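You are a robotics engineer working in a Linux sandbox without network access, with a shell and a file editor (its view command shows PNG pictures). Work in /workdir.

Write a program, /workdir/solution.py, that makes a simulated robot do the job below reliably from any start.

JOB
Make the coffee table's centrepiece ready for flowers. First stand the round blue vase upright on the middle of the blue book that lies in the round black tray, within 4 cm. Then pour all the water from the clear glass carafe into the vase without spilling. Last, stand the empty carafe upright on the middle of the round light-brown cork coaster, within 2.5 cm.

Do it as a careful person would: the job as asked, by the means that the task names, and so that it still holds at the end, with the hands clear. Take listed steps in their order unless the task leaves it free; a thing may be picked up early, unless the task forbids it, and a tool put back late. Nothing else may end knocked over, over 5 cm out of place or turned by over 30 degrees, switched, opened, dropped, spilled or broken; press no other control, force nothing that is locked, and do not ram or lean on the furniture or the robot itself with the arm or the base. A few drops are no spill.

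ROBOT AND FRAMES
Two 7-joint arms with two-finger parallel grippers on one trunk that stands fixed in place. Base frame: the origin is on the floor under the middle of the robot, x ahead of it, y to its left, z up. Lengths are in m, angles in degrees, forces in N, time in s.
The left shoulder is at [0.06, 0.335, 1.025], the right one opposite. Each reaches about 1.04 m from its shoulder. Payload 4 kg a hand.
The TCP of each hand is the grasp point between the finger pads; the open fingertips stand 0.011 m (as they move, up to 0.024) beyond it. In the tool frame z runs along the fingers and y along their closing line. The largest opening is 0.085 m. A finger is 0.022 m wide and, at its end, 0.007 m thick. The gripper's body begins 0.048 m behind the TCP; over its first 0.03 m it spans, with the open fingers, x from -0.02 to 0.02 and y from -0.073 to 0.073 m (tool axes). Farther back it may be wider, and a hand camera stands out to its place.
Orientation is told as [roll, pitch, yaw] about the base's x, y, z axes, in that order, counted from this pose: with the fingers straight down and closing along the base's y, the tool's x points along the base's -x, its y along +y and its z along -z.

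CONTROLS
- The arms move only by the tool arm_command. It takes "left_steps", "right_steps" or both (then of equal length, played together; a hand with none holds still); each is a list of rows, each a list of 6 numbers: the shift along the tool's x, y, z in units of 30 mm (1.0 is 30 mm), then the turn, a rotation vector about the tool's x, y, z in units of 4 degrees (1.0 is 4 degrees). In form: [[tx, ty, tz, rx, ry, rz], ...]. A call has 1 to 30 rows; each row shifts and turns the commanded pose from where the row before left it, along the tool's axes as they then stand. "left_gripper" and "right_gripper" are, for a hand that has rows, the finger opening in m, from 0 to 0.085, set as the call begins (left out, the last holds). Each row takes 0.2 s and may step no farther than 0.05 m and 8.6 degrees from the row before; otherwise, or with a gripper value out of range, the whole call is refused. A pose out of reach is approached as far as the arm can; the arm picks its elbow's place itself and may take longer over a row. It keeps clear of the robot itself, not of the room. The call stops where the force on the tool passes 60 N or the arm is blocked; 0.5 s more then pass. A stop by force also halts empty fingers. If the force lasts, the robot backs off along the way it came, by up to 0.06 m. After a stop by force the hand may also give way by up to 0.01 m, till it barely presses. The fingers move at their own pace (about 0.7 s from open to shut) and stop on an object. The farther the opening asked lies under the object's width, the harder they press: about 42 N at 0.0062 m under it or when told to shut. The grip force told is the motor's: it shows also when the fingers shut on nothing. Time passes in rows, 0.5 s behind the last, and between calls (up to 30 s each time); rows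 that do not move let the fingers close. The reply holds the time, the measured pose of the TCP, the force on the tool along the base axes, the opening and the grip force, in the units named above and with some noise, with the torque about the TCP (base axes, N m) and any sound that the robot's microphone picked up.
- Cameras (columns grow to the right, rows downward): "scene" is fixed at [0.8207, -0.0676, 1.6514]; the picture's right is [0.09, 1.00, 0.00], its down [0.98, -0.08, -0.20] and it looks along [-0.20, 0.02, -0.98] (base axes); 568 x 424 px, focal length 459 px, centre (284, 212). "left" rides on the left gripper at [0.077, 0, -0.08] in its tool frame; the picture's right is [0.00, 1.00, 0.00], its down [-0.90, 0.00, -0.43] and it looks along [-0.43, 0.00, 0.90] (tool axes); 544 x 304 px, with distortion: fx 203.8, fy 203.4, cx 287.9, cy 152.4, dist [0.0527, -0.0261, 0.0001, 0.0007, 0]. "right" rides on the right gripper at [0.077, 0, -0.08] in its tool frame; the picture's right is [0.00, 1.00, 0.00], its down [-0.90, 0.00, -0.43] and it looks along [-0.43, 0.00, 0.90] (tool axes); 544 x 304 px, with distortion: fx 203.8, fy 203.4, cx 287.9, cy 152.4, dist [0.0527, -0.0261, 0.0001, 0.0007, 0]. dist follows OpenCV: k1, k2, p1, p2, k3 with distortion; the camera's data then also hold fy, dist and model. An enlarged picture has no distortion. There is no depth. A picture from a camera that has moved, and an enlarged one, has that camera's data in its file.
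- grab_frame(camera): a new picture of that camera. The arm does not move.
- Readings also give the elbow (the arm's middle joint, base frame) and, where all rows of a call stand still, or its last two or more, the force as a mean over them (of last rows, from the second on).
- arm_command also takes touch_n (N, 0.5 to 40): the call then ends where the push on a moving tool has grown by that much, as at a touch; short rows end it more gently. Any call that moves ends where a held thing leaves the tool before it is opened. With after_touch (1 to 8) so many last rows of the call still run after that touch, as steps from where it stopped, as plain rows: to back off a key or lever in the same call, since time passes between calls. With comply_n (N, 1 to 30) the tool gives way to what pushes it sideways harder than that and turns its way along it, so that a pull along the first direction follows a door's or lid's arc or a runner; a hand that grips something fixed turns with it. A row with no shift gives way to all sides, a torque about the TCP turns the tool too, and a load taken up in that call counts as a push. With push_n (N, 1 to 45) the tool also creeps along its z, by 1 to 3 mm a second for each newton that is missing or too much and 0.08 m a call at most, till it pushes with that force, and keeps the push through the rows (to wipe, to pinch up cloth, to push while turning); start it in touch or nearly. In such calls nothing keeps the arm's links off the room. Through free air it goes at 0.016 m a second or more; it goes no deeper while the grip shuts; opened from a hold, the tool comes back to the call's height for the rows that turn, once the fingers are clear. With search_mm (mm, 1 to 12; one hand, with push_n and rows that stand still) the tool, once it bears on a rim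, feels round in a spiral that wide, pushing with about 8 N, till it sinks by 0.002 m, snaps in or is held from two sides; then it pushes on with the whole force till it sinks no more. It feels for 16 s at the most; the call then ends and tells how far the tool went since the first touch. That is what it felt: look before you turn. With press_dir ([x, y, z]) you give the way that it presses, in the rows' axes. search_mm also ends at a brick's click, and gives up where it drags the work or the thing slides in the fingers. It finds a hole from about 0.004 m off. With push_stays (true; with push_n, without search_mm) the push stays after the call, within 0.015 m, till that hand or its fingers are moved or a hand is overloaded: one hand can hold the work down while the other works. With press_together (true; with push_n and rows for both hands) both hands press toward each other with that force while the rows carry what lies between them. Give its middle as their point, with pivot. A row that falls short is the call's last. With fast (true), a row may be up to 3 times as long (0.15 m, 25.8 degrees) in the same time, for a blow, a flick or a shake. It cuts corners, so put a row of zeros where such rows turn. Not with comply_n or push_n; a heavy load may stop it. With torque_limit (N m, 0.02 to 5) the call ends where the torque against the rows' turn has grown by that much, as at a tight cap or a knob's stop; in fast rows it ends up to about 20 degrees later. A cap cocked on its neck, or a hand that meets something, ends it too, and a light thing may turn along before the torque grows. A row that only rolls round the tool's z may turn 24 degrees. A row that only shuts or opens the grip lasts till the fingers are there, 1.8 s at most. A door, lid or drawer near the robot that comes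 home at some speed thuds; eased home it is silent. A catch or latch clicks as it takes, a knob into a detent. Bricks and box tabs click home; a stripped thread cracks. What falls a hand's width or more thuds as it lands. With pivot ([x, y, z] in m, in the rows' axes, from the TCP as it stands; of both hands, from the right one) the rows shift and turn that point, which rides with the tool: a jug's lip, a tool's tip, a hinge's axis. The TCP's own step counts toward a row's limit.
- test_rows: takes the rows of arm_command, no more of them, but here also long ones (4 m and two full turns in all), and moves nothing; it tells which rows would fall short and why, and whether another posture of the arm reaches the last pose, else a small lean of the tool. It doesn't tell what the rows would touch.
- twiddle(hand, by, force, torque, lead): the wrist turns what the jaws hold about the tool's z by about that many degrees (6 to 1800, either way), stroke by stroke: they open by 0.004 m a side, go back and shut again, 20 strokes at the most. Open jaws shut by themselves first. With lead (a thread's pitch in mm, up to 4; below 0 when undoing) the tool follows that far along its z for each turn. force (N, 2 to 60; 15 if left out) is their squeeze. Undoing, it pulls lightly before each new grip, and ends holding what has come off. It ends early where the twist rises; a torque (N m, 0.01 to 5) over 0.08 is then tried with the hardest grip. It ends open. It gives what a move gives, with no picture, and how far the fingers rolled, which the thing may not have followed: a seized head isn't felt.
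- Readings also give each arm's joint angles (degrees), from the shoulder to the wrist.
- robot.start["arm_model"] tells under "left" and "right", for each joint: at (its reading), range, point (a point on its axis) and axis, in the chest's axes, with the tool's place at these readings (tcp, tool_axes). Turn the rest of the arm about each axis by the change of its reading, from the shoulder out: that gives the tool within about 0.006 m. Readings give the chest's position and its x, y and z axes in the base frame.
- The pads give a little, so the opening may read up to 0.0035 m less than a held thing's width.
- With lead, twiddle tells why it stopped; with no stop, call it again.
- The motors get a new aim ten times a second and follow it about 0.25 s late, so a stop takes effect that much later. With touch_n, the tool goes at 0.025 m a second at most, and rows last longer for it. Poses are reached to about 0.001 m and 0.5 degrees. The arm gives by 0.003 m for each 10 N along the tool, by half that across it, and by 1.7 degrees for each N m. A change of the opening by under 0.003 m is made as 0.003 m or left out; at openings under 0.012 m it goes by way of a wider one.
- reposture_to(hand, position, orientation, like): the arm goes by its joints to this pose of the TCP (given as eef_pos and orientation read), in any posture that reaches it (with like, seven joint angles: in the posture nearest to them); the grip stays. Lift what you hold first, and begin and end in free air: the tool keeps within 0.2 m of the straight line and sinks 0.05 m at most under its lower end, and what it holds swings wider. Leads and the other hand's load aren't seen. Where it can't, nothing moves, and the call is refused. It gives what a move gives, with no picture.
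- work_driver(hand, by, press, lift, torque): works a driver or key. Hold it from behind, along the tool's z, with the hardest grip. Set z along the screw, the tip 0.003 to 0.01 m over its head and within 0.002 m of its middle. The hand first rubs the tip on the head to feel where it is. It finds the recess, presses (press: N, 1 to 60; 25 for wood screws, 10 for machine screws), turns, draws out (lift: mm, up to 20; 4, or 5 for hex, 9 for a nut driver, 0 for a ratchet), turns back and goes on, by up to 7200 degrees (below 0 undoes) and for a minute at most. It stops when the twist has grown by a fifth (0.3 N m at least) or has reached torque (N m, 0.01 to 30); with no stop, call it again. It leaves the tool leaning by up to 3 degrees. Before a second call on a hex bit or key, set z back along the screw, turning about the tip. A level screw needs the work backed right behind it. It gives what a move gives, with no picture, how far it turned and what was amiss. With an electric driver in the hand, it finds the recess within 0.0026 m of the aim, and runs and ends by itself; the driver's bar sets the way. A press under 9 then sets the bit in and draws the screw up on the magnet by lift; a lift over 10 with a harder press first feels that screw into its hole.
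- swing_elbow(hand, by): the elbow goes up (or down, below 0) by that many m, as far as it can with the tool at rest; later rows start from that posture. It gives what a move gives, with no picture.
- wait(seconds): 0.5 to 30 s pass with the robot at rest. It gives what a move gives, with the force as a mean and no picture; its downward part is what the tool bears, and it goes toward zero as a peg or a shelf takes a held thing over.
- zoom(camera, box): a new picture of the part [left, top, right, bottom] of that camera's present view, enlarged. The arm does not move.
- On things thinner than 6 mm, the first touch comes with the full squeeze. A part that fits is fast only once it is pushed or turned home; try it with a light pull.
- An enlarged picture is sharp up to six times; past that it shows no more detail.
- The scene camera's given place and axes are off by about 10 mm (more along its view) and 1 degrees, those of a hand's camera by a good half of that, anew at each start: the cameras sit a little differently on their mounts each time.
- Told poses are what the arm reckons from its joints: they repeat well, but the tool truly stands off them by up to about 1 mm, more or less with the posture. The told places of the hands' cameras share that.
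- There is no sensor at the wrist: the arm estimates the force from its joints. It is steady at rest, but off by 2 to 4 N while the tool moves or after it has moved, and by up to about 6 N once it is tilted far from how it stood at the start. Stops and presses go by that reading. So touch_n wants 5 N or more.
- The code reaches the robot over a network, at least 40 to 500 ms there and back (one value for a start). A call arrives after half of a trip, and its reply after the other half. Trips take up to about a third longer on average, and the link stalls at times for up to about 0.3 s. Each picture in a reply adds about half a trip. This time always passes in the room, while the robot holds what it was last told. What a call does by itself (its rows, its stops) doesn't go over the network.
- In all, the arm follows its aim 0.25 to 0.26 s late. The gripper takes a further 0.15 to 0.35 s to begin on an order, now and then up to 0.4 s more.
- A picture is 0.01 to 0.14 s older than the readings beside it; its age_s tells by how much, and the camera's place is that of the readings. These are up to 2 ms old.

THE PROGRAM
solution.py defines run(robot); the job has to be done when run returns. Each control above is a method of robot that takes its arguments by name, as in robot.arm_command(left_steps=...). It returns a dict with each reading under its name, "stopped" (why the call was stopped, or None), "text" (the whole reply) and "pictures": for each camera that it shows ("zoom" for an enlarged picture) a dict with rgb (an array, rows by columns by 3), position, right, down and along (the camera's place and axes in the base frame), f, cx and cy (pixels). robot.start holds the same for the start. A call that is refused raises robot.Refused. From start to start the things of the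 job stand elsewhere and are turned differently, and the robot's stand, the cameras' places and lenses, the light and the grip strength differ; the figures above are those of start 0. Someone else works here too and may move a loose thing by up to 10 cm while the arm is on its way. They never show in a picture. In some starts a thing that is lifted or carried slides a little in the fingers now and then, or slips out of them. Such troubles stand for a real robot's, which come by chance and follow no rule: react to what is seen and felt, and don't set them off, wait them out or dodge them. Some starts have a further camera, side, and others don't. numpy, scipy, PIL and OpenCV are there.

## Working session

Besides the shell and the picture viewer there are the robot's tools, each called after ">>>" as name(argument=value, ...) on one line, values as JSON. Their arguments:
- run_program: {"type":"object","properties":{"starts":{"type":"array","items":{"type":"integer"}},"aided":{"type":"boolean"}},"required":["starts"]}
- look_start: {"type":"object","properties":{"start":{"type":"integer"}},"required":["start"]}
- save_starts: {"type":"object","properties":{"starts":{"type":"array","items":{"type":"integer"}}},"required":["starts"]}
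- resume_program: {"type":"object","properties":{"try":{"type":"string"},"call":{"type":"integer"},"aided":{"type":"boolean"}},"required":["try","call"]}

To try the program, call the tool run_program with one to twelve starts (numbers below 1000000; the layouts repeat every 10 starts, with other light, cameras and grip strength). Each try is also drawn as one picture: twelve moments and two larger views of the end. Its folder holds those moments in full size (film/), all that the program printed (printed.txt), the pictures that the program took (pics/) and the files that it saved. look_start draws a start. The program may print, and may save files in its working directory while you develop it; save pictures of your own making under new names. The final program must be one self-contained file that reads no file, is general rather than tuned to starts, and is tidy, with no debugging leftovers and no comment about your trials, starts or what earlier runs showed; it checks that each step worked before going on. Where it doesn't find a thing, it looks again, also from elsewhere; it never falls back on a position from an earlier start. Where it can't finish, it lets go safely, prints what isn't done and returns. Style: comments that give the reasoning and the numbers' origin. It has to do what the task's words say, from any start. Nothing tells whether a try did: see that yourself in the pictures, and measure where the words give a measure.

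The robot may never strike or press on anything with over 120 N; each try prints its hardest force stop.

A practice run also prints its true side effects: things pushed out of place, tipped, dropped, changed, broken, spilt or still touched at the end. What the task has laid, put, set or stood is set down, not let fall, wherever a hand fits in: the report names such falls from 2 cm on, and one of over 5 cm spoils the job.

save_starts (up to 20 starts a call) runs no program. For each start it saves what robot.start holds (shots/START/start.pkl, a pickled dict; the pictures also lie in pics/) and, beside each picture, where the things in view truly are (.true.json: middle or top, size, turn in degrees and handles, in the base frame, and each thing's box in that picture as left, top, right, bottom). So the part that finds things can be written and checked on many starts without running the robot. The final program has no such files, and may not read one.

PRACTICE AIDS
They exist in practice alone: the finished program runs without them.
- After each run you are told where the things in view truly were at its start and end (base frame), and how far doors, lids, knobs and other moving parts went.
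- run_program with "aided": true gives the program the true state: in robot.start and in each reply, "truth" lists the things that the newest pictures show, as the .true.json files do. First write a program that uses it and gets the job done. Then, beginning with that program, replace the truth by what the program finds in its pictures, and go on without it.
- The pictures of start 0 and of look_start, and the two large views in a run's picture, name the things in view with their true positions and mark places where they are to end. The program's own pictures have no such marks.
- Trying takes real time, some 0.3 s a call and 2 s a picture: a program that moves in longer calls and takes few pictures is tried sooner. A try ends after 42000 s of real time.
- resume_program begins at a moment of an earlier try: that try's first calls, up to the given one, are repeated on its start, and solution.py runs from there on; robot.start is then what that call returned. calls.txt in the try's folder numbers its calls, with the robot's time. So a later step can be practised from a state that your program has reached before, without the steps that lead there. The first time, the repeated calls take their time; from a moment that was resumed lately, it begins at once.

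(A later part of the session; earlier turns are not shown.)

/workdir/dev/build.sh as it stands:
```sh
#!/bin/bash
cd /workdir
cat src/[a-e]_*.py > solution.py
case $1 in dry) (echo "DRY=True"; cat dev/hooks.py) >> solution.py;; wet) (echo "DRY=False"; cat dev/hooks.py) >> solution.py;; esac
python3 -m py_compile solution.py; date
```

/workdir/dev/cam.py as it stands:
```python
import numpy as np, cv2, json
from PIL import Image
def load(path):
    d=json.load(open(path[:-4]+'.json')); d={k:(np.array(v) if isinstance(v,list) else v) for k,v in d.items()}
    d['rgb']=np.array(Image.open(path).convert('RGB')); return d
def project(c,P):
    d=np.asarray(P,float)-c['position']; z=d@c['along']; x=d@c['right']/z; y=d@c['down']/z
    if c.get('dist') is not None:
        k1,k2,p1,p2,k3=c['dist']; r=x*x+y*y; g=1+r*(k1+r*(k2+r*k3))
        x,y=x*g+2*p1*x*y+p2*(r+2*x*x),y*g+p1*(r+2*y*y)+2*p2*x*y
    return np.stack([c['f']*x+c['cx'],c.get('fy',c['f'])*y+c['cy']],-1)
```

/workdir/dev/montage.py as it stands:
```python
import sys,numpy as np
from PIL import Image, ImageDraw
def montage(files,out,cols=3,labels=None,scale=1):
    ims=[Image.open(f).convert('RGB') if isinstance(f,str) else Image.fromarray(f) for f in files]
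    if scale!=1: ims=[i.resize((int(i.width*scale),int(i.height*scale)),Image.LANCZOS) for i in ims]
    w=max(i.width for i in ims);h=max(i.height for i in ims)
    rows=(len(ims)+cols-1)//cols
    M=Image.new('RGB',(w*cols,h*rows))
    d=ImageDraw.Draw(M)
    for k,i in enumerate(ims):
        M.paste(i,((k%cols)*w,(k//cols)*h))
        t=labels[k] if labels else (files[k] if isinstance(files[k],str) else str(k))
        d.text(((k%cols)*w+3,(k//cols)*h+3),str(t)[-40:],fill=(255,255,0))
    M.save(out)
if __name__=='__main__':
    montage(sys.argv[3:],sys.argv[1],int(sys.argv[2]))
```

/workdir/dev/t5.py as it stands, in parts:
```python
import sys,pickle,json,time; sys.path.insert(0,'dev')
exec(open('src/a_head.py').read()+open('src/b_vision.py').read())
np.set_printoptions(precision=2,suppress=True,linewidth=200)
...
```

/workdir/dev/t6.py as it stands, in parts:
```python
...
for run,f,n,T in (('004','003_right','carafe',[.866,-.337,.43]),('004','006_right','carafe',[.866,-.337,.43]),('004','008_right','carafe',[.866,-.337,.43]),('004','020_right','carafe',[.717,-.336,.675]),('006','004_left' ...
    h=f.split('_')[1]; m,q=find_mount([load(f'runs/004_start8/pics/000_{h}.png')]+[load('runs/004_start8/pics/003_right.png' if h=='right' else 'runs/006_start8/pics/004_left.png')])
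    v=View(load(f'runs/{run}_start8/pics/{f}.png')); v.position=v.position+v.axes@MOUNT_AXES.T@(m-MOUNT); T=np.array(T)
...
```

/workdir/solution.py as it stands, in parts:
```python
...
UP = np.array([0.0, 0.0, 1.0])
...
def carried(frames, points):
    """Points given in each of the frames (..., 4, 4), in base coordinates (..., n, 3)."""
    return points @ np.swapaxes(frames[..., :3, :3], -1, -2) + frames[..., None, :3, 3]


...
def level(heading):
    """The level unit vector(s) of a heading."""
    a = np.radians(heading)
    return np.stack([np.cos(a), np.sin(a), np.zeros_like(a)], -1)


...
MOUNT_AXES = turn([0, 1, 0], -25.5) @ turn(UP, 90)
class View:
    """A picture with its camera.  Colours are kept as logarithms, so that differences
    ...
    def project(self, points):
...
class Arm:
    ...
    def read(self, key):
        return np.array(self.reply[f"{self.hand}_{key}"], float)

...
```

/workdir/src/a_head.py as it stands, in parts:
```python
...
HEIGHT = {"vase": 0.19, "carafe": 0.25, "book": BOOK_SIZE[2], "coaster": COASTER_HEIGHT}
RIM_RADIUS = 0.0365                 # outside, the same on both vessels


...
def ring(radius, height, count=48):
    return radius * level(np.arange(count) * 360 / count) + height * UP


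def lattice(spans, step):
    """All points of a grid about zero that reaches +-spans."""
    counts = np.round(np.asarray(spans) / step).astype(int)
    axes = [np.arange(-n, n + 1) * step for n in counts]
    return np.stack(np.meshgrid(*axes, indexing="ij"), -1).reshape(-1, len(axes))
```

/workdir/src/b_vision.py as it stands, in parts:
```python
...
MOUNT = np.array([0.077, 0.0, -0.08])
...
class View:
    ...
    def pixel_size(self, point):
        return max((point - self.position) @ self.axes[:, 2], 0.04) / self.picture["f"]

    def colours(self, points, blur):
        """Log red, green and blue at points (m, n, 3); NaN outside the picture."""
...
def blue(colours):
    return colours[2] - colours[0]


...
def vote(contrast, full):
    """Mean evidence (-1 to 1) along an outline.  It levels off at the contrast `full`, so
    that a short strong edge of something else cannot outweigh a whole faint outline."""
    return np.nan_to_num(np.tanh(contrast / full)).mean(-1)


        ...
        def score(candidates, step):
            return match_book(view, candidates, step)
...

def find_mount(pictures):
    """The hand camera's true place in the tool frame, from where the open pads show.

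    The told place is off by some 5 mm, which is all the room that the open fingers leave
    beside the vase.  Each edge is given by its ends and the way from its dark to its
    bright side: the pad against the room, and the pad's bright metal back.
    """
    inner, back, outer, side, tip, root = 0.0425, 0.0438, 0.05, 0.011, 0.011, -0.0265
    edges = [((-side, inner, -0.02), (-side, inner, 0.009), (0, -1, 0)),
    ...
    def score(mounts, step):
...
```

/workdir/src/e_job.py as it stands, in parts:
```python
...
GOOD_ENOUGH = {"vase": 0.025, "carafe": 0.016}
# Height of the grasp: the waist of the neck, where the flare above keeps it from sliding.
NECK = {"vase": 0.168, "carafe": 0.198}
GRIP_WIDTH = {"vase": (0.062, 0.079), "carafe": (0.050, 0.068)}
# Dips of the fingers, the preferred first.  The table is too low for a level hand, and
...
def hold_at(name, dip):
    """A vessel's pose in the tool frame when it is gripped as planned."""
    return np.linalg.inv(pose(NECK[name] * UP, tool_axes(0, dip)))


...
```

View /workdir/dev/m1.png

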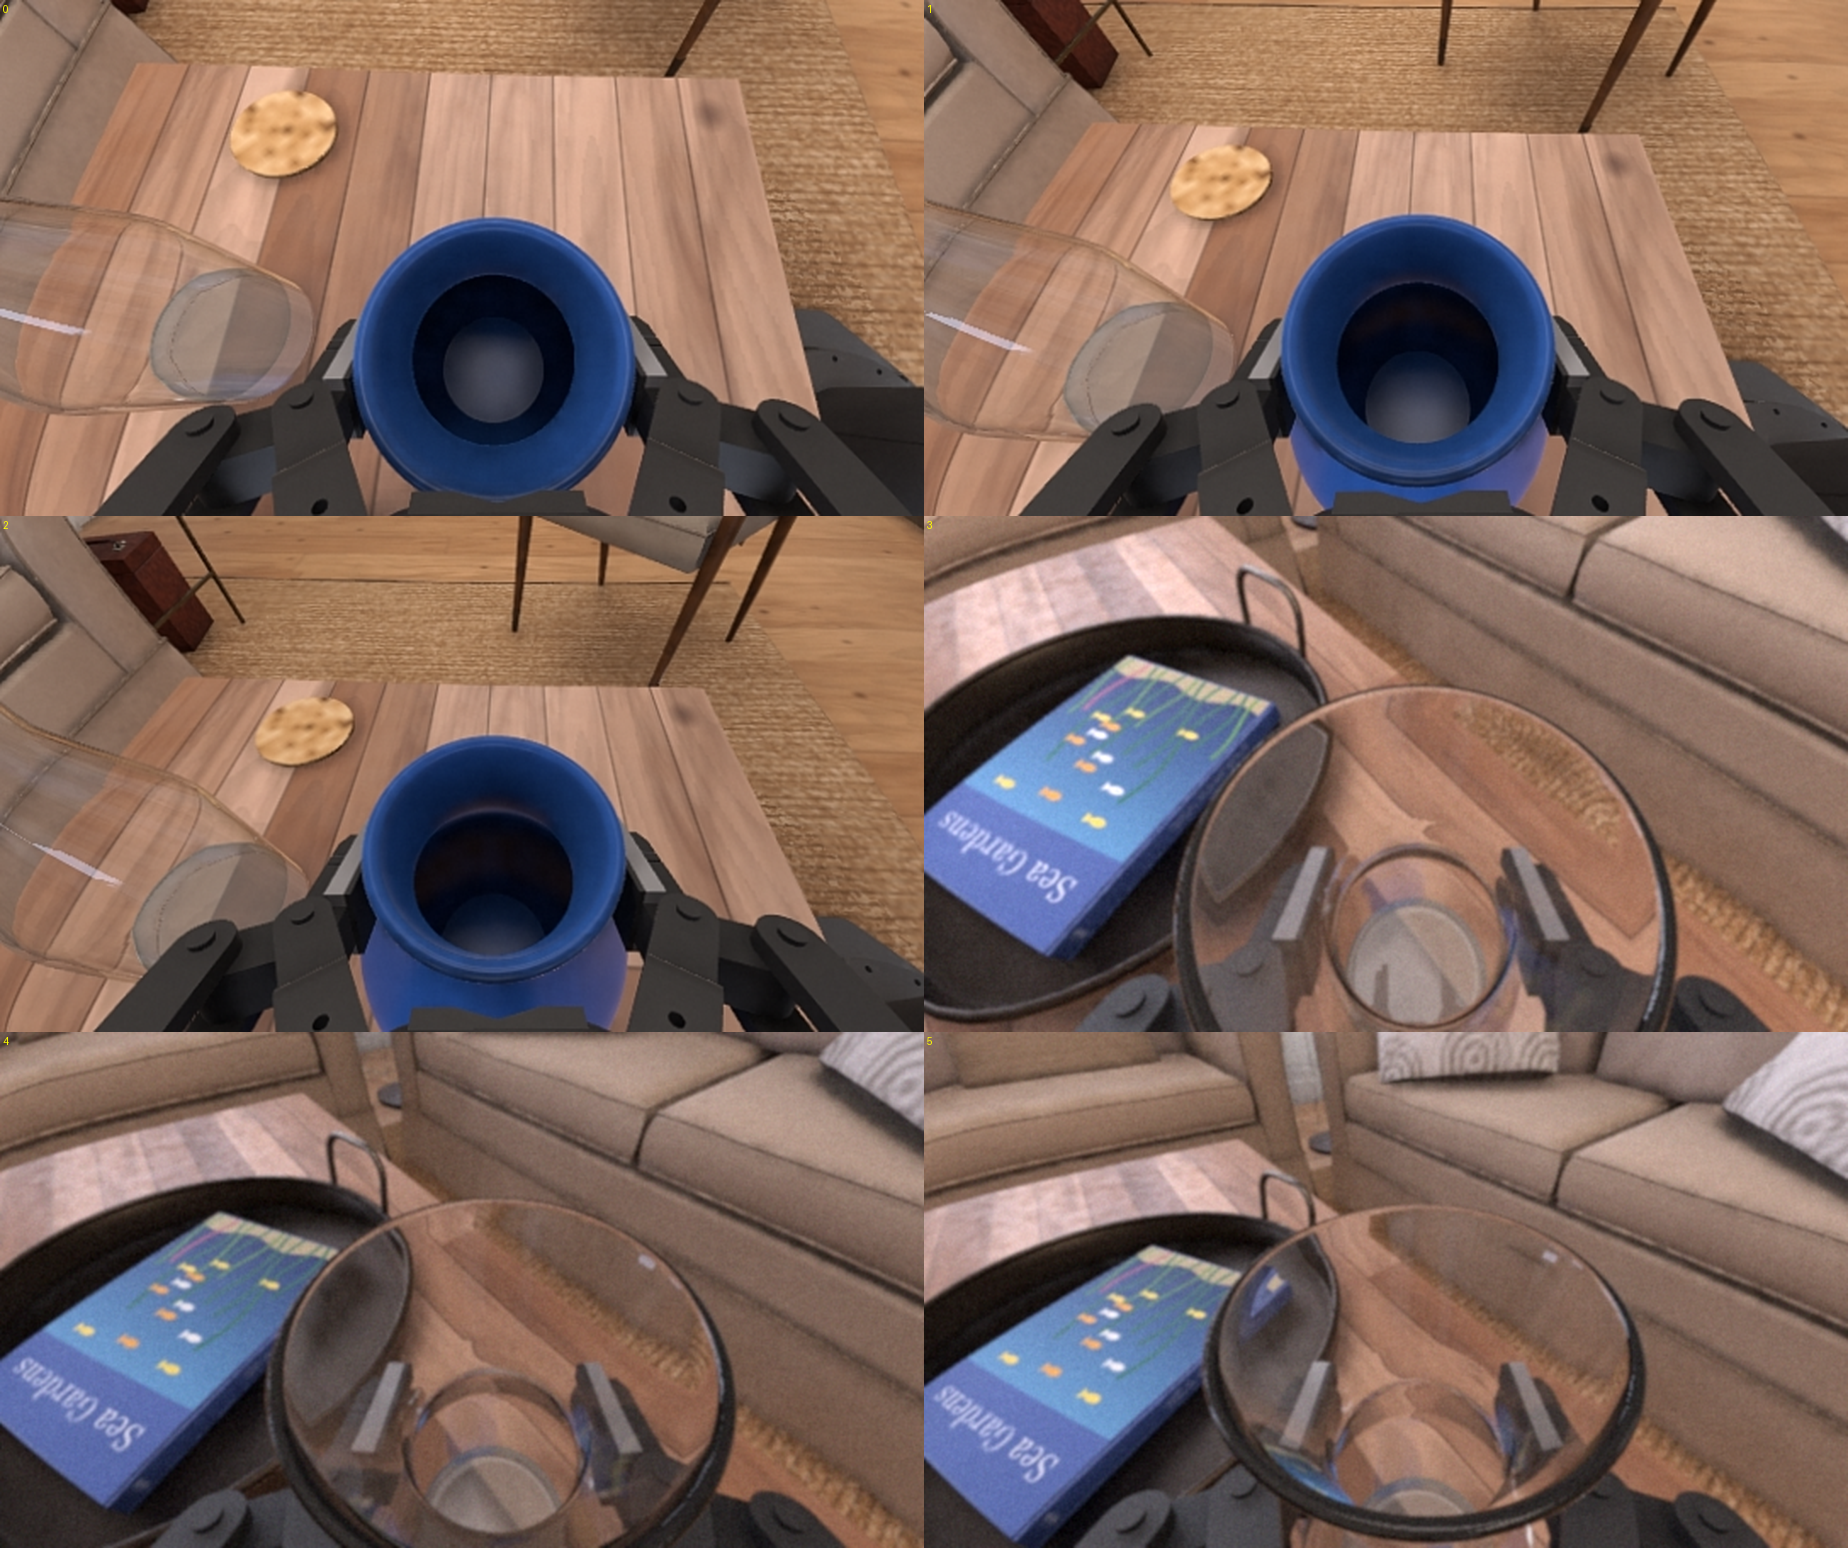

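```bash
cd /workdir && dev/build.sh >/dev/null && cp solution.py dev/S.py && cat > dev/t8.py <<'E'
import pickle,sys; sys.path.insert(0,'dev')
from S import *
from montage import montage
H=pickle.load(open('runs/010_start1/holds.pkl','rb'))
def local(p,mount,hold):
    inward=np.linalg.inv(hold); v=View(p); v.position,v.axes=carried(inward,mount)[0],inward[:3,:3]@MOUNT_AXES; return v
ims=[];lab=[]
def unwrap(i,z,r0,r1):
    n,d,p,m,h=H[i]; v=local(p,m,h)
    P=np.linspace(r1,r0,161)[:,None,None]*level(np.linspace(-180,180,540))+z*UP
    im=cv2.remap(p['rgb'],(v.project(P)-.5).astype(np.float32),None,cv2.INTER_CUBIC); im=(255*(im/255)**.6).astype(np.uint8)
    im[::40,::6]=(255,0,0); ims.append(im); lab.append(f'{n} {d} z{z} r{r1}..{r0}')
for i in (0,2,5): unwrap(i,.188,.027,.047); unwrap(i,.16,.017,.037); unwrap(i,.008,.02,.06)
for i in (10,11,13,14,15): unwrap(i,.25,.025,.045); unwrap(i,.197,.015,.035); unwrap(i,.18,.02,.04)
montage(ims,'dev/m1.png',3,lab)
E
python3 dev/t8.py
```

```text
(no output)
```

View /workdir/dev/m1.png

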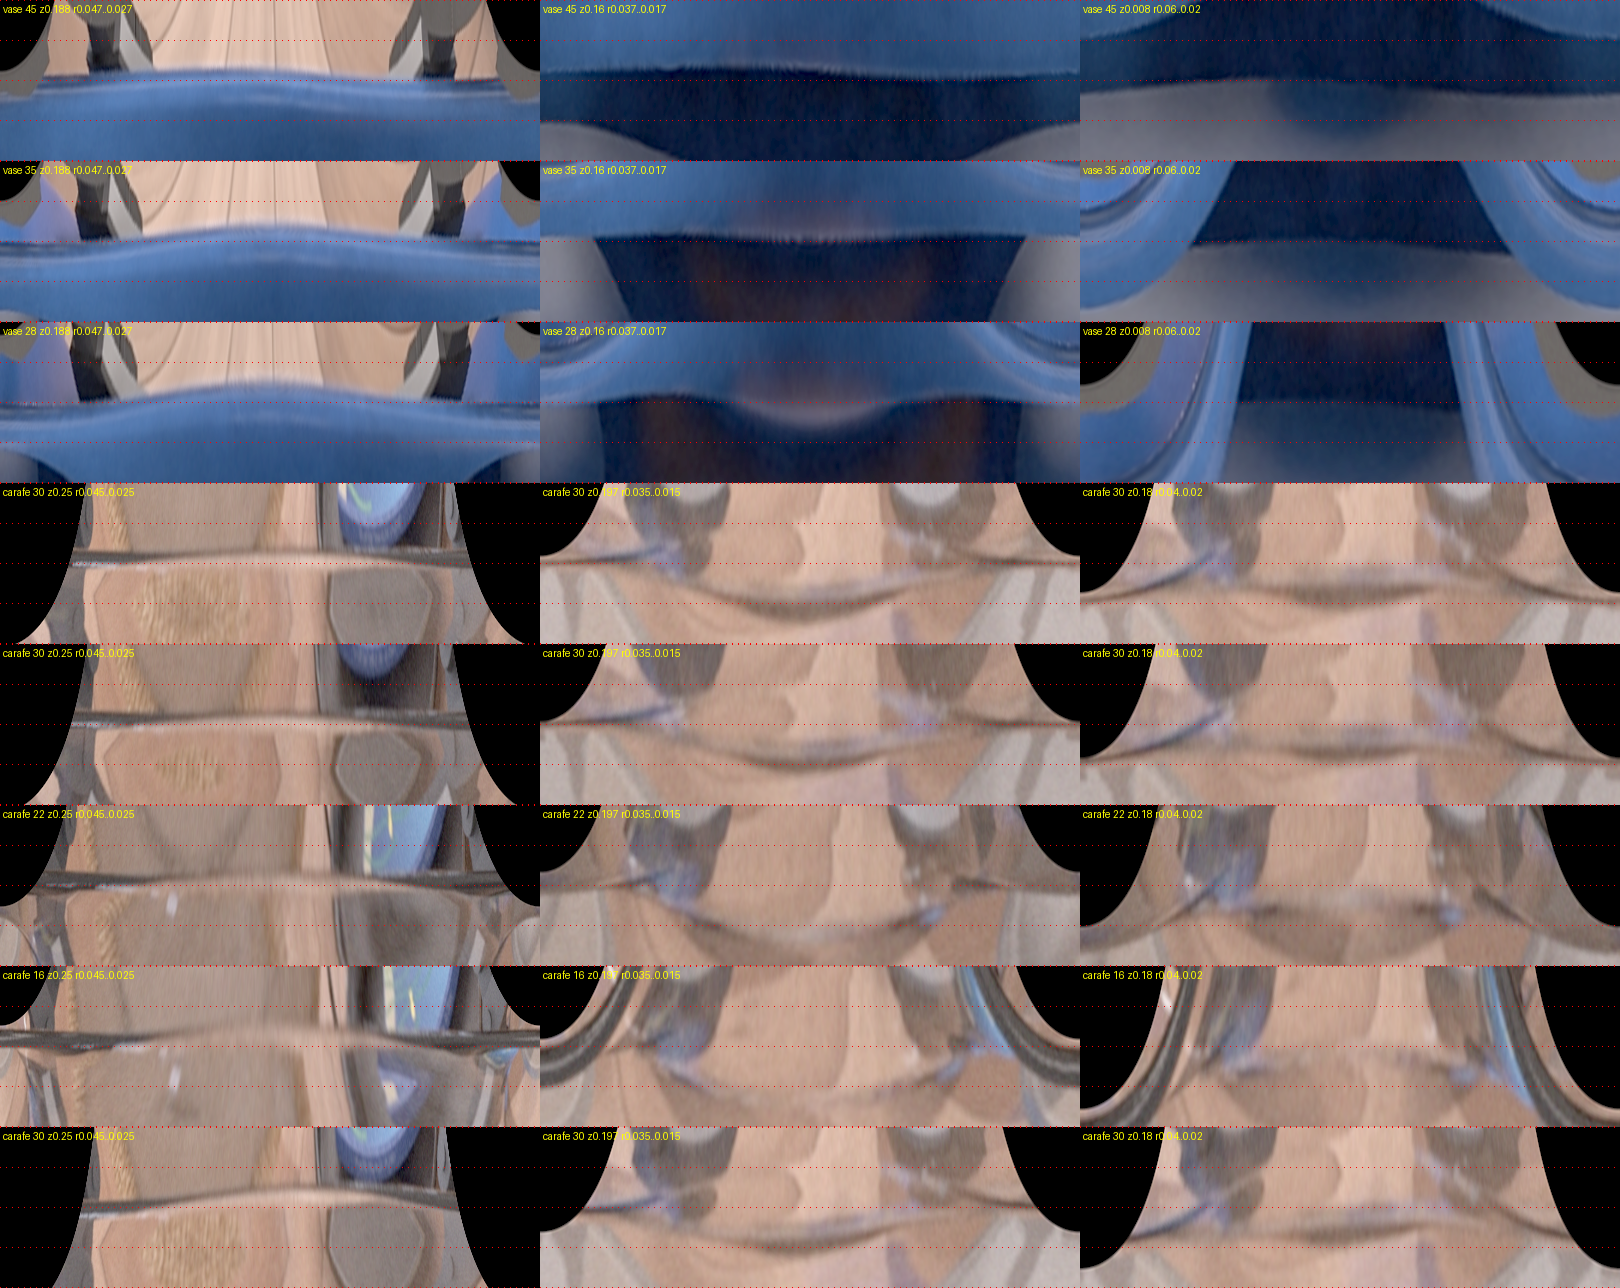

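```bash
cd /workdir && python3 - <<'E'
s=open('src/b_vision.py').read()
new='''def slid(name, changes):
    """A vessel's poses after slides in the grip: x, y, z, and its lean toward x and y about
    the neck.  A lean is the arc that it makes at 0.06 m, so that one step suits all five."""
    frames = np.tile(np.eye(4), (len(changes), 1, 1))
    turns = np.c_[-changes[:, 4], changes[:, 3], np.zeros(len(changes))] / 0.06
    frames[:, :3, :3] = Rotation.from_rotvec(turns).as_matrix()
    frames[:, :3, 3] = changes[:, :3] + NECK[name] * (UP - frames[:, :3, 2])
    return frames


def match_held(view, name, frames, step):
    """The hand's camera looks down into a held vessel.  The rim tells where it is; rings
    deeper inside tell how it leans."""
    def across(points, gap, offsets=(-1, 1)):
        middle = points.mean(0)
        pixel = view.pixel_size(middle)
        doubt = step * max(1, abs(middle[2] - NECK[name]) / 0.06)
        gap = max(gap + 1.5 * pixel, doubt)
        return [view.colours(carried(frames, points + d * gap * ring(1, 0)), 0.5 * doubt / pixel)
                for d in offsets]

    if name == "vase":
        rim, throat, floor = (np.subtract(*across(ring(r, z), 0))
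                              for r, z in ((0.037, 0.1895), (0.028, 0.16), (0.038, 0.008)))
        return (vote(blue(rim), 1.0) + vote(-throat[2], 0.6) + vote(floor[1], 0.5)) / 3
    # The neck shows as a dark line where the rays graze it, which is lower on the far side.
    neck = ring(0.0255, 0.189)
    neck[:, 2] -= 0.35 * neck[:, 0]
    total = 0
    for points in (ring(0.0357, 0.25), neck):
        inner, line, outer = map(light, across(points, 0.001, (-1, 0, 1)))
        total = total + vote(np.maximum(np.minimum(inner, outer) - line, -0.03), 0.25) / 2
    return total


def fit_hold(picture, mount, name, hold):
    """A held vessel's pose in the tool frame, starting from `hold`, and the match's score."""
    view, inward = View(picture), np.linalg.inv(hold)
    view.position, view.axes = carried(inward, mount)[0], inward[:3, :3] @ MOUNT_AXES
    # The pads keep the neck centred along y.  The carafe's waist also keeps it from leaning
    # that way; the vase's neck is too straight for that.
    step, sideways = (0.003, 0.006) if name == "vase" else (0.002, 0)
    changes = lattice([0.012, 0, 0.016, 0.014, sideways], step)
    for _ in range(40):
        scores = match_held(view, name, slid(name, changes), step)
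        best = np.argmax(scores)
        change = changes[best]
        if best == len(changes) // 2:       # no neighbour is better
            step /= 2
            if step < 0.0002:
                break
        changes = change + lattice([step] * 5, step)
    return hold @ slid(name, change[None])[0], float(scores[best])


def find_mount('''
s=s.replace('def find_mount(',new)
open('src/b_vision.py','w').write(s)
s=open('src/e_job.py').read()
old='''# Height of the grasp: the waist of the neck, where the flare above keeps it from sliding.
NECK = {"vase": 0.168, "carafe": 0.198}
'''
s=s.replace(old,''); open('src/e_job.py','w').write(s)
s=open('src/a_head.py').read()
s=s.replace('''the same on both vessels
''','''the same on both vessels
'''+old); open('src/a_head.py','w').write(s)
E
dev/build.sh >/dev/null && cp solution.py dev/S.py && cat > dev/t9.py <<'E'
import pickle,sys,time; sys.path.insert(0,'dev')
from S import *
from cam import load
np.set_printoptions(precision=1,suppress=True)
H=pickle.load(open('runs/010_start1/holds.pkl','rb'))
def rep(n,h,g): 
    d=np.linalg.inv(h)@g
    return f'rim {(carried(d,HEIGHT[n]*UP)[0]-HEIGHT[n]*UP)*1000} foot {d[:3,3]*1000} lean {np.degrees(d[:2,2])}'
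for n,dip,p,m,h in H:
    t=time.time(); g,q=fit_hold(p,m,n,hold_at(n,{'vase':40,'carafe':26}[n]))
    print(n,dip,rep(n,h,g),round(q,2),round(time.time()-t,2))
P='runs/009_start0/pics/'
for n,dip,m,fs in (('vase',45,[-.6,-1.7,-6.9],'023_left 025_left 034_left 036_left'),('carafe',30,[-3.4,-4.1,3.6],'057_right 059_right 062_right 071_right 074_right 080_right 081_right 083_right 094_right 051_right')):
  for f in fs.split():
    h=hold_at(n,dip); g,q=fit_hold(load(P+f+'.png'),MOUNT+np.array(m)/1000,n,h); print(f,rep(n,h,g),round(q,2))
import glob
for r in ('006_start8','007_start8'):
  m=find_mount([load(f'shots/8/pics/'+[x for x in sorted(__import__("os").listdir("shots/8/pics")) if x.endswith('right.png')][0])])[0]
  for f in sorted(glob.glob(f'runs/{r}/pics/*right.png')):
    n='carafe';h=hold_at(n,30); g,q=fit_hold(load(f),m,n,h); print(f,rep(n,h,g),round(q,2))
E
python3 dev/t9.py
```

```text
vase 45 rim [ 0.3 -0.5 -0. ] foot [ 0.7 -1.9 -0. ] lean [-0.1  0.4] 0.73 0.23
vase 45 rim [0.2 0.5 0.1] foot [ 1.6 -1.1  0.1] lean [-0.4  0.5] 0.77 0.14
vase 35 rim [-3.6  0.5 -1.5] foot [14.1 -3.3 -0.6] lean [-5.3  1.2] 0.37 0.15
vase 35 rim [ 0.1 -0.3 -0.4] foot [ 0.4 -2.4 -0.4] lean [-0.1  0.6] 0.44 0.15
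vase 35 rim [ 1.5  0.1 -0.1] foot [-6.3 -1.4  0.1] lean [2.4 0.5] 0.44 0.14
vase 28 rim [ 3.1 -0.3 -0.6] foot [-16.5   0.4   0.4] lean [ 5.9 -0.2] 0.33 0.14
vase 28 rim [3.1 1.2 0.3] foot [-10.2  -8.    1. ] lean [4.  2.8] 0.32 0.17
vase 28 rim [ 1.4  0.6 -0.4] foot [ 3.8 -1.1 -0.4] lean [-0.7  0.5] 0.4 0.16
vase 28 rim [ 0.8  0.3 -0.1] foot [ 3.1 -1.1 -0.1] lean [-0.7  0.4] 0.41 0.16
vase 35 rim [5.3 0.6 0.1] foot [-24.6  -0.6   2.5] lean [9.  0.4] 0.41 0.15
carafe 30 rim [ 1.3 -0.4  0.2] foot [-1.7  1.7  0.3] lean [ 0.7 -0.5] 0.43 0.13
carafe 30 rim [ 0.7 -0.5  0.2] foot [0.7 1.6 0.2] lean [-0.  -0.5] 0.43 0.15
carafe 30 rim [ 1.5 -0.4  0.1] foot [-2.8  1.2  0.1] lean [ 1.  -0.4] 0.45 0.14
carafe 22 rim [ 0.8 -0.6  0.3] foot [-2.4  3.4  0.3] lean [ 0.7 -0.9] 0.32 0.14
carafe 16 rim [ 0.   0.3 -0.3] foot [ 9.7 -6.5 -0.1] lean [-2.2  1.6] 0.27 0.15
carafe 30 rim [0.6 2.  1.6] foot [ 0.1 -1.9  1.6] lean [0.1 0.9] 0.39 0.15
023_left rim [ 0.2 -0.2 -1.9] foot [ 1.4 -1.4 -1.9] lean [-0.4  0.4] 0.73
025_left rim [ 0.2 -0.2 -1.9] foot [ 1.4 -1.4 -1.9] lean [-0.4  0.4] 0.73
034_left rim [ 2.8 -0.2 -9.8] foot [-5.5 11.6 -9.3] lean [ 2.5 -3.6] 0.66
036_left rim [ 2.8 -0.2 -9.8] foot [-5.5 11.6 -9.3] lean [ 2.5 -3.6] 0.64
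057_right rim [ 2.4 -0.2 -0.3] foot [-0.7  0.8 -0.2] lean [ 0.7 -0.2] 0.44
059_right rim [ 2.4 -0.3 -0.3] foot [-0.7 -0.3 -0.2] lean [0.7 0. ] 0.43
062_right rim [ 2.6  0.  -0.5] foot [-1.5  0.  -0.5] lean [1. 0.] 0.44
071_right rim [ 5.7 -0.2 -1.1] foot [-9.9  1.9 -0.6] lean [ 3.6 -0.5] 0.41
074_right rim [ 5.7 -0.2 -1.1] foot [-9.9  1.9 -0.6] lean [ 3.6 -0.5] 0.41
080_right rim [ 5.8 -0.4 -0.8] foot [-8.8  2.7 -0.4] lean [ 3.3 -0.7] 0.35
081_right rim [ 5.8 -0.6 -0.8] foot [-8.8  3.5 -0.4] lean [ 3.3 -1. ] 0.35
083_right rim [ 5.8 -0.4 -0.8] foot [-8.8  1.6 -0.4] lean [ 3.3 -0.5] 0.39
094_right rim [ 0.3  2.1 -4.5] foot [-49.3  -2.    0.5] lean [11.4  0.9] 0.08
051_right rim [-13.9  -4.5  19.9] foot [-3.5  3.8 20.3] lean [-2.4 -1.9] 0.04
runs/006_start8/pics/000_right.png rim [9.4 0.2 9.8] foot [-37.2  -8.1  14.3] lean [10.7  1.9] 0.05
runs/006_start8/pics/036_right.png rim [2.3 0.2 0.5] foot [-3.9 -1.9  0.6] lean [1.4 0.5] 0.46
runs/006_start8/pics/044_right.png rim [ 1.9 -0.6  0.5] foot [-2.3  3.5  0.6] lean [ 1. -1.] 0.36
runs/006_start8/pics/054_right.png rim [1.4 0.  0.5] foot [-1.7  1.1  0.5] lean [ 0.7 -0.2] 0.43
runs/006_start8/pics/062_right.png rim [1.4 0.  0.5] foot [-1.7  0.   0.5] lean [0.7 0. ] 0.46
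runs/006_start8/pics/071_right.png rim [ 1.2 -0.2  0.5] foot [0.2 1.9 0.5] lean [ 0.2 -0.5] 0.43
runs/006_start8/pics/079_right.png rim [ 1.2 -0.2  0.2] foot [1.2 0.8 0.3] lean [ 0.  -0.2] 0.39
runs/006_start8/pics/090_right.png rim [ 1.2 -0.2  0.2] foot [1.2 0.8 0.3] lean [ 0.  -0.2] 0.34
runs/006_start8/pics/098_right.png rim [2.  0.  0.7] foot [-5.3  1.1  0.8] lean [ 1.7 -0.2] 0.39
runs/007_start8/pics/045_right.png rim [2.  0.8 0.5] foot [-5.3 -5.4  0.6] lean [1.7 1.4] 0.25
runs/007_start8/pics/054_right.png rim [ 1.  -0.2  0.2] foot [ 2.1 -0.2  0.3] lean [-0.2 -0. ] 0.39
runs/007_start8/pics/062_right.png rim [ 2.2 -0.   0.7] foot [-8.2 -1.1  0.9] lean [2.4 0.2] 0.3
```

```bash
cd /workdir && cat > dev/t10.py <<'E'
import pickle,sys,time; sys.path.insert(0,'dev')
from S import *
import S
np.set_printoptions(precision=2,suppress=True,linewidth=200)
H=pickle.load(open('runs/010_start1/holds.pkl','rb'))
for i in (0,2,9):
    n,dip,p,m,h=H[i]
    view, inward = View(p), np.linalg.inv(h)
    view.position, view.axes = carried(inward, m)[0], inward[:3, :3] @ MOUNT_AXES
    print([match_held(view,n,np.eye(4)[None],s) for s in (.003,.0015,.0007,.0003)])
    for r in (.034,.043): print(view.colours(ring(r,.008,24)[None],.6)[:,0])
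E
python3 dev/t10.py
```

```text
[array([0.83], dtype=float32), array([0.78], dtype=float32), array([0.66], dtype=float32), array([0.67], dtype=float32)]
[[2.8  2.82 2.94 3.25 3.58 3.69 3.7  3.77 3.93 4.01 4.12 4.12 4.18 4.15 4.15 4.11 3.99 3.91 3.89 3.87 3.75 3.24 2.84 2.84]
 [3.32 3.26 3.27 3.45 3.66 3.78 3.78 3.86 3.98 4.07 4.17 4.18 4.23 4.19 4.18 4.15 4.04 3.98 3.95 3.94 3.84 3.51 3.37 3.36]
 [3.88 3.8  3.74 3.81 3.91 4.02 4.04 4.1  4.19 4.28 4.36 4.38 4.42 4.38 4.37 4.33 4.25 4.2  4.17 4.15 4.12 3.96 3.94 3.93]]
[[2.67 2.61 2.57 2.58 2.55 2.59 2.66 2.65 2.62 2.71 2.8  2.9  2.86 2.96 2.81 2.68 2.68 2.65 2.55 2.6  2.57 2.63 2.5  2.58]
 [3.01 2.91 2.85 2.89 2.85 2.95 3.01 2.92 2.98 3.1  3.35 3.47 3.46 3.51 3.38 3.14 2.96 2.96 2.84 2.9  2.86 2.98 2.9  2.88]
 [3.62 3.51 3.48 3.46 3.47 3.55 3.62 3.56 3.56 3.71 3.93 4.03 4.02 4.06 3.97 3.72 3.57 3.57 3.44 3.54 3.54 3.62 3.53 3.51]]
[array([0.61], dtype=float32), array([0.52], dtype=float32), array([0.42], dtype=float32), array([0.43], dtype=float32)]
[[2.9  2.82 3.   3.22 3.35 3.45 3.77 4.01 3.67 3.59 3.81 4.01 4.   3.93 3.76 3.68 3.87 4.07 3.89 3.7  3.49 3.25 3.08 2.92]
 [3.41 3.34 3.41 3.48 3.54 3.6  3.85 4.06 4.14 4.16 4.26 4.38 4.38 4.35 4.28 4.24 4.22 4.11 3.97 3.84 3.7  3.56 3.5  3.42]
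 [3.95 3.88 3.91 3.91 3.92 3.94 4.1  4.27 4.66 4.72 4.78 4.86 4.87 4.85 4.82 4.79 4.67 4.31 4.22 4.15 4.09 4.   4.01 3.98]]
[[2.69 2.59 2.53 2.57 2.58 2.63 2.63 3.51 3.69 3.92 4.25 4.13 3.89 4.19 4.19 3.93 3.72 3.77 2.59 2.65 2.66 2.58 2.59 2.57]
 [2.98 2.85 2.87 2.79 2.88 2.98 3.08 4.09 4.19 4.37 4.51 4.38 4.16 4.42 4.48 4.42 4.28 4.27 2.97 2.96 3.01 3.01 2.92 2.9 ]
 [3.59 3.44 3.46 3.38 3.54 3.65 3.71 4.64 4.72 4.88 4.91 4.79 4.6  4.81 4.91 4.96 4.84 4.8  3.6  3.56 3.63 3.66 3.55 3.54]]
[array([0.55], dtype=float32), array([0.47], dtype=float32), array([0.34], dtype=float32), array([0.34], dtype=float32)]
[[2.95 2.87 2.83 2.9  3.01 3.45 3.68 3.6  4.03 4.28 3.86 3.97 3.87 3.98 3.95 4.19 3.99 3.73 3.84 3.64 3.38 3.2  3.16 2.91]
 [3.38 3.32 3.29 3.32 3.36 3.6  3.78 4.14 4.39 4.57 4.21 4.23 4.17 4.24 4.29 4.55 4.38 4.25 3.93 3.77 3.63 3.53 3.52 3.39]
 [3.92 3.86 3.84 3.84 3.81 3.93 4.05 4.69 4.88 5.02 4.69 4.62 4.61 4.65 4.76 5.03 4.9  4.8  4.19 4.11 4.03 3.98 4.   3.93]]
[[2.63 2.56 2.52 2.54 2.59 2.64 3.59 4.04 4.29 3.61 3.81 3.86 3.86 3.77 3.76 3.77 4.3  3.86 3.58 2.65 2.71 2.55 2.62 2.62]
 [2.94 2.84 2.84 2.88 2.84 2.96 4.12 4.37 4.55 4.12 4.38 4.4  4.41 4.34 4.32 4.06 4.6  4.34 4.07 2.99 2.98 2.84 2.93 2.96]
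 [3.56 3.43 3.45 3.45 3.49 3.59 4.64 4.83 4.97 4.69 5.   5.02 5.02 4.97 4.94 4.55 5.05 4.87 4.59 3.61 3.57 3.52 3.52 3.59]]
```

```bash
cd /workdir && python3 - <<'E'
s=open('src/b_vision.py').read()
old=s[s.index('        rim, throat, floor = (np.subtract'):s.index('    # The neck shows as a dark line')]
new='''        (rim, beyond), (throat, flare), (floor, wall) = (
            across(ring(r, z), 0.0004) for r, z in ((0.037, 0.1895), (0.028, 0.16), (0.038, 0.008)))
        # The floor's edge counts only where the dark wall, not the flare, is next to it.
        in_sight = np.clip((flare[2].mean(-1, keepdims=True) - wall[2]) / 0.4 - 1, 0, 1)
        return (vote(np.maximum(blue(rim) - blue(beyond), 0), 1.0) + vote(flare[2] - throat[2], 0.6)
                + vote(in_sight * (floor[1] - wall[1]), 0.4)) / 3
'''
s=s.replace(old,new); open('src/b_vision.py','w').write(s)
E
dev/build.sh >/dev/null && cp solution.py dev/S.py && python3 dev/t9.py | head -21
```

```text
vase 45 rim [-0.1 -0.5  0.4] foot [ 1.4 -1.9  0.4] lean [-0.5  0.4] 0.77 0.19
vase 45 rim [0.2 0.5 0.1] foot [ 1.6 -1.1  0.1] lean [-0.4  0.5] 0.81 0.14
vase 35 rim [-2.   0.2  1.2] foot [ 2.7 -1.2  1.3] lean [-1.4  0.4] 0.59 0.14
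vase 35 rim [-0.1 -0.3  0. ] foot [ 1.4 -2.4  0. ] lean [-0.4  0.6] 0.55 0.14
vase 35 rim [-1.4  0.1  0.6] foot [ 2.6 -1.4  0.6] lean [-1.2  0.5] 0.55 0.14
vase 28 rim [ 0.9  0.4 -0.1] foot [ 2.7 -1.4 -0.1] lean [-0.5  0.5] 0.47 0.14
vase 28 rim [1.1 0.4 0.3] foot [ 2.1 -1.8  0.3] lean [-0.3  0.7] 0.47 0.13
vase 28 rim [1.  0.6 0.2] foot [ 2.3 -1.1  0.2] lean [-0.4  0.5] 0.48 0.14
vase 28 rim [0.7 0.4 0.2] foot [ 3.  -2.1  0.2] lean [-0.7  0.8] 0.48 0.14
vase 35 rim [-0.2  0.7 -0.2] foot [ 1.8 -0.7 -0.1] lean [-0.6  0.4] 0.5 0.17
carafe 30 rim [ 1.3 -0.4  0.2] foot [-1.7  1.7  0.3] lean [ 0.7 -0.5] 0.43 0.13
carafe 30 rim [ 0.7 -0.5  0.2] foot [0.7 1.6 0.2] lean [-0.  -0.5] 0.43 0.15
carafe 30 rim [ 1.5 -0.4  0.1] foot [-2.8  1.2  0.1] lean [ 1.  -0.4] 0.45 0.14
carafe 22 rim [ 0.8 -0.6  0.3] foot [-2.4  3.4  0.3] lean [ 0.7 -0.9] 0.32 0.13
carafe 16 rim [ 0.   0.3 -0.3] foot [ 9.7 -6.5 -0.1] lean [-2.2  1.6] 0.27 0.15
carafe 30 rim [0.6 2.  1.6] foot [ 0.1 -1.9  1.6] lean [0.1 0.9] 0.39 0.14
023_left rim [ 0.2 -0.2 -1.5] foot [ 1.4 -1.4 -1.5] lean [-0.4  0.4] 0.75
025_left rim [ 0.2 -0.2 -1.5] foot [ 1.4 -1.4 -1.5] lean [-0.4  0.4] 0.75
034_left rim [ 2.3  0.1 -9.1] foot [-4.8 12.  -8.6] lean [ 2.1 -3.6] 0.69
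036_left rim [ 2.3  0.1 -9.4] foot [-4.8 12.  -8.9] lean [ 2.1 -3.6] 0.67
057_right rim [ 2.4 -0.2 -0.3] foot [-0.7  0.8 -0.2] lean [ 0.7 -0.2] 0.44
```

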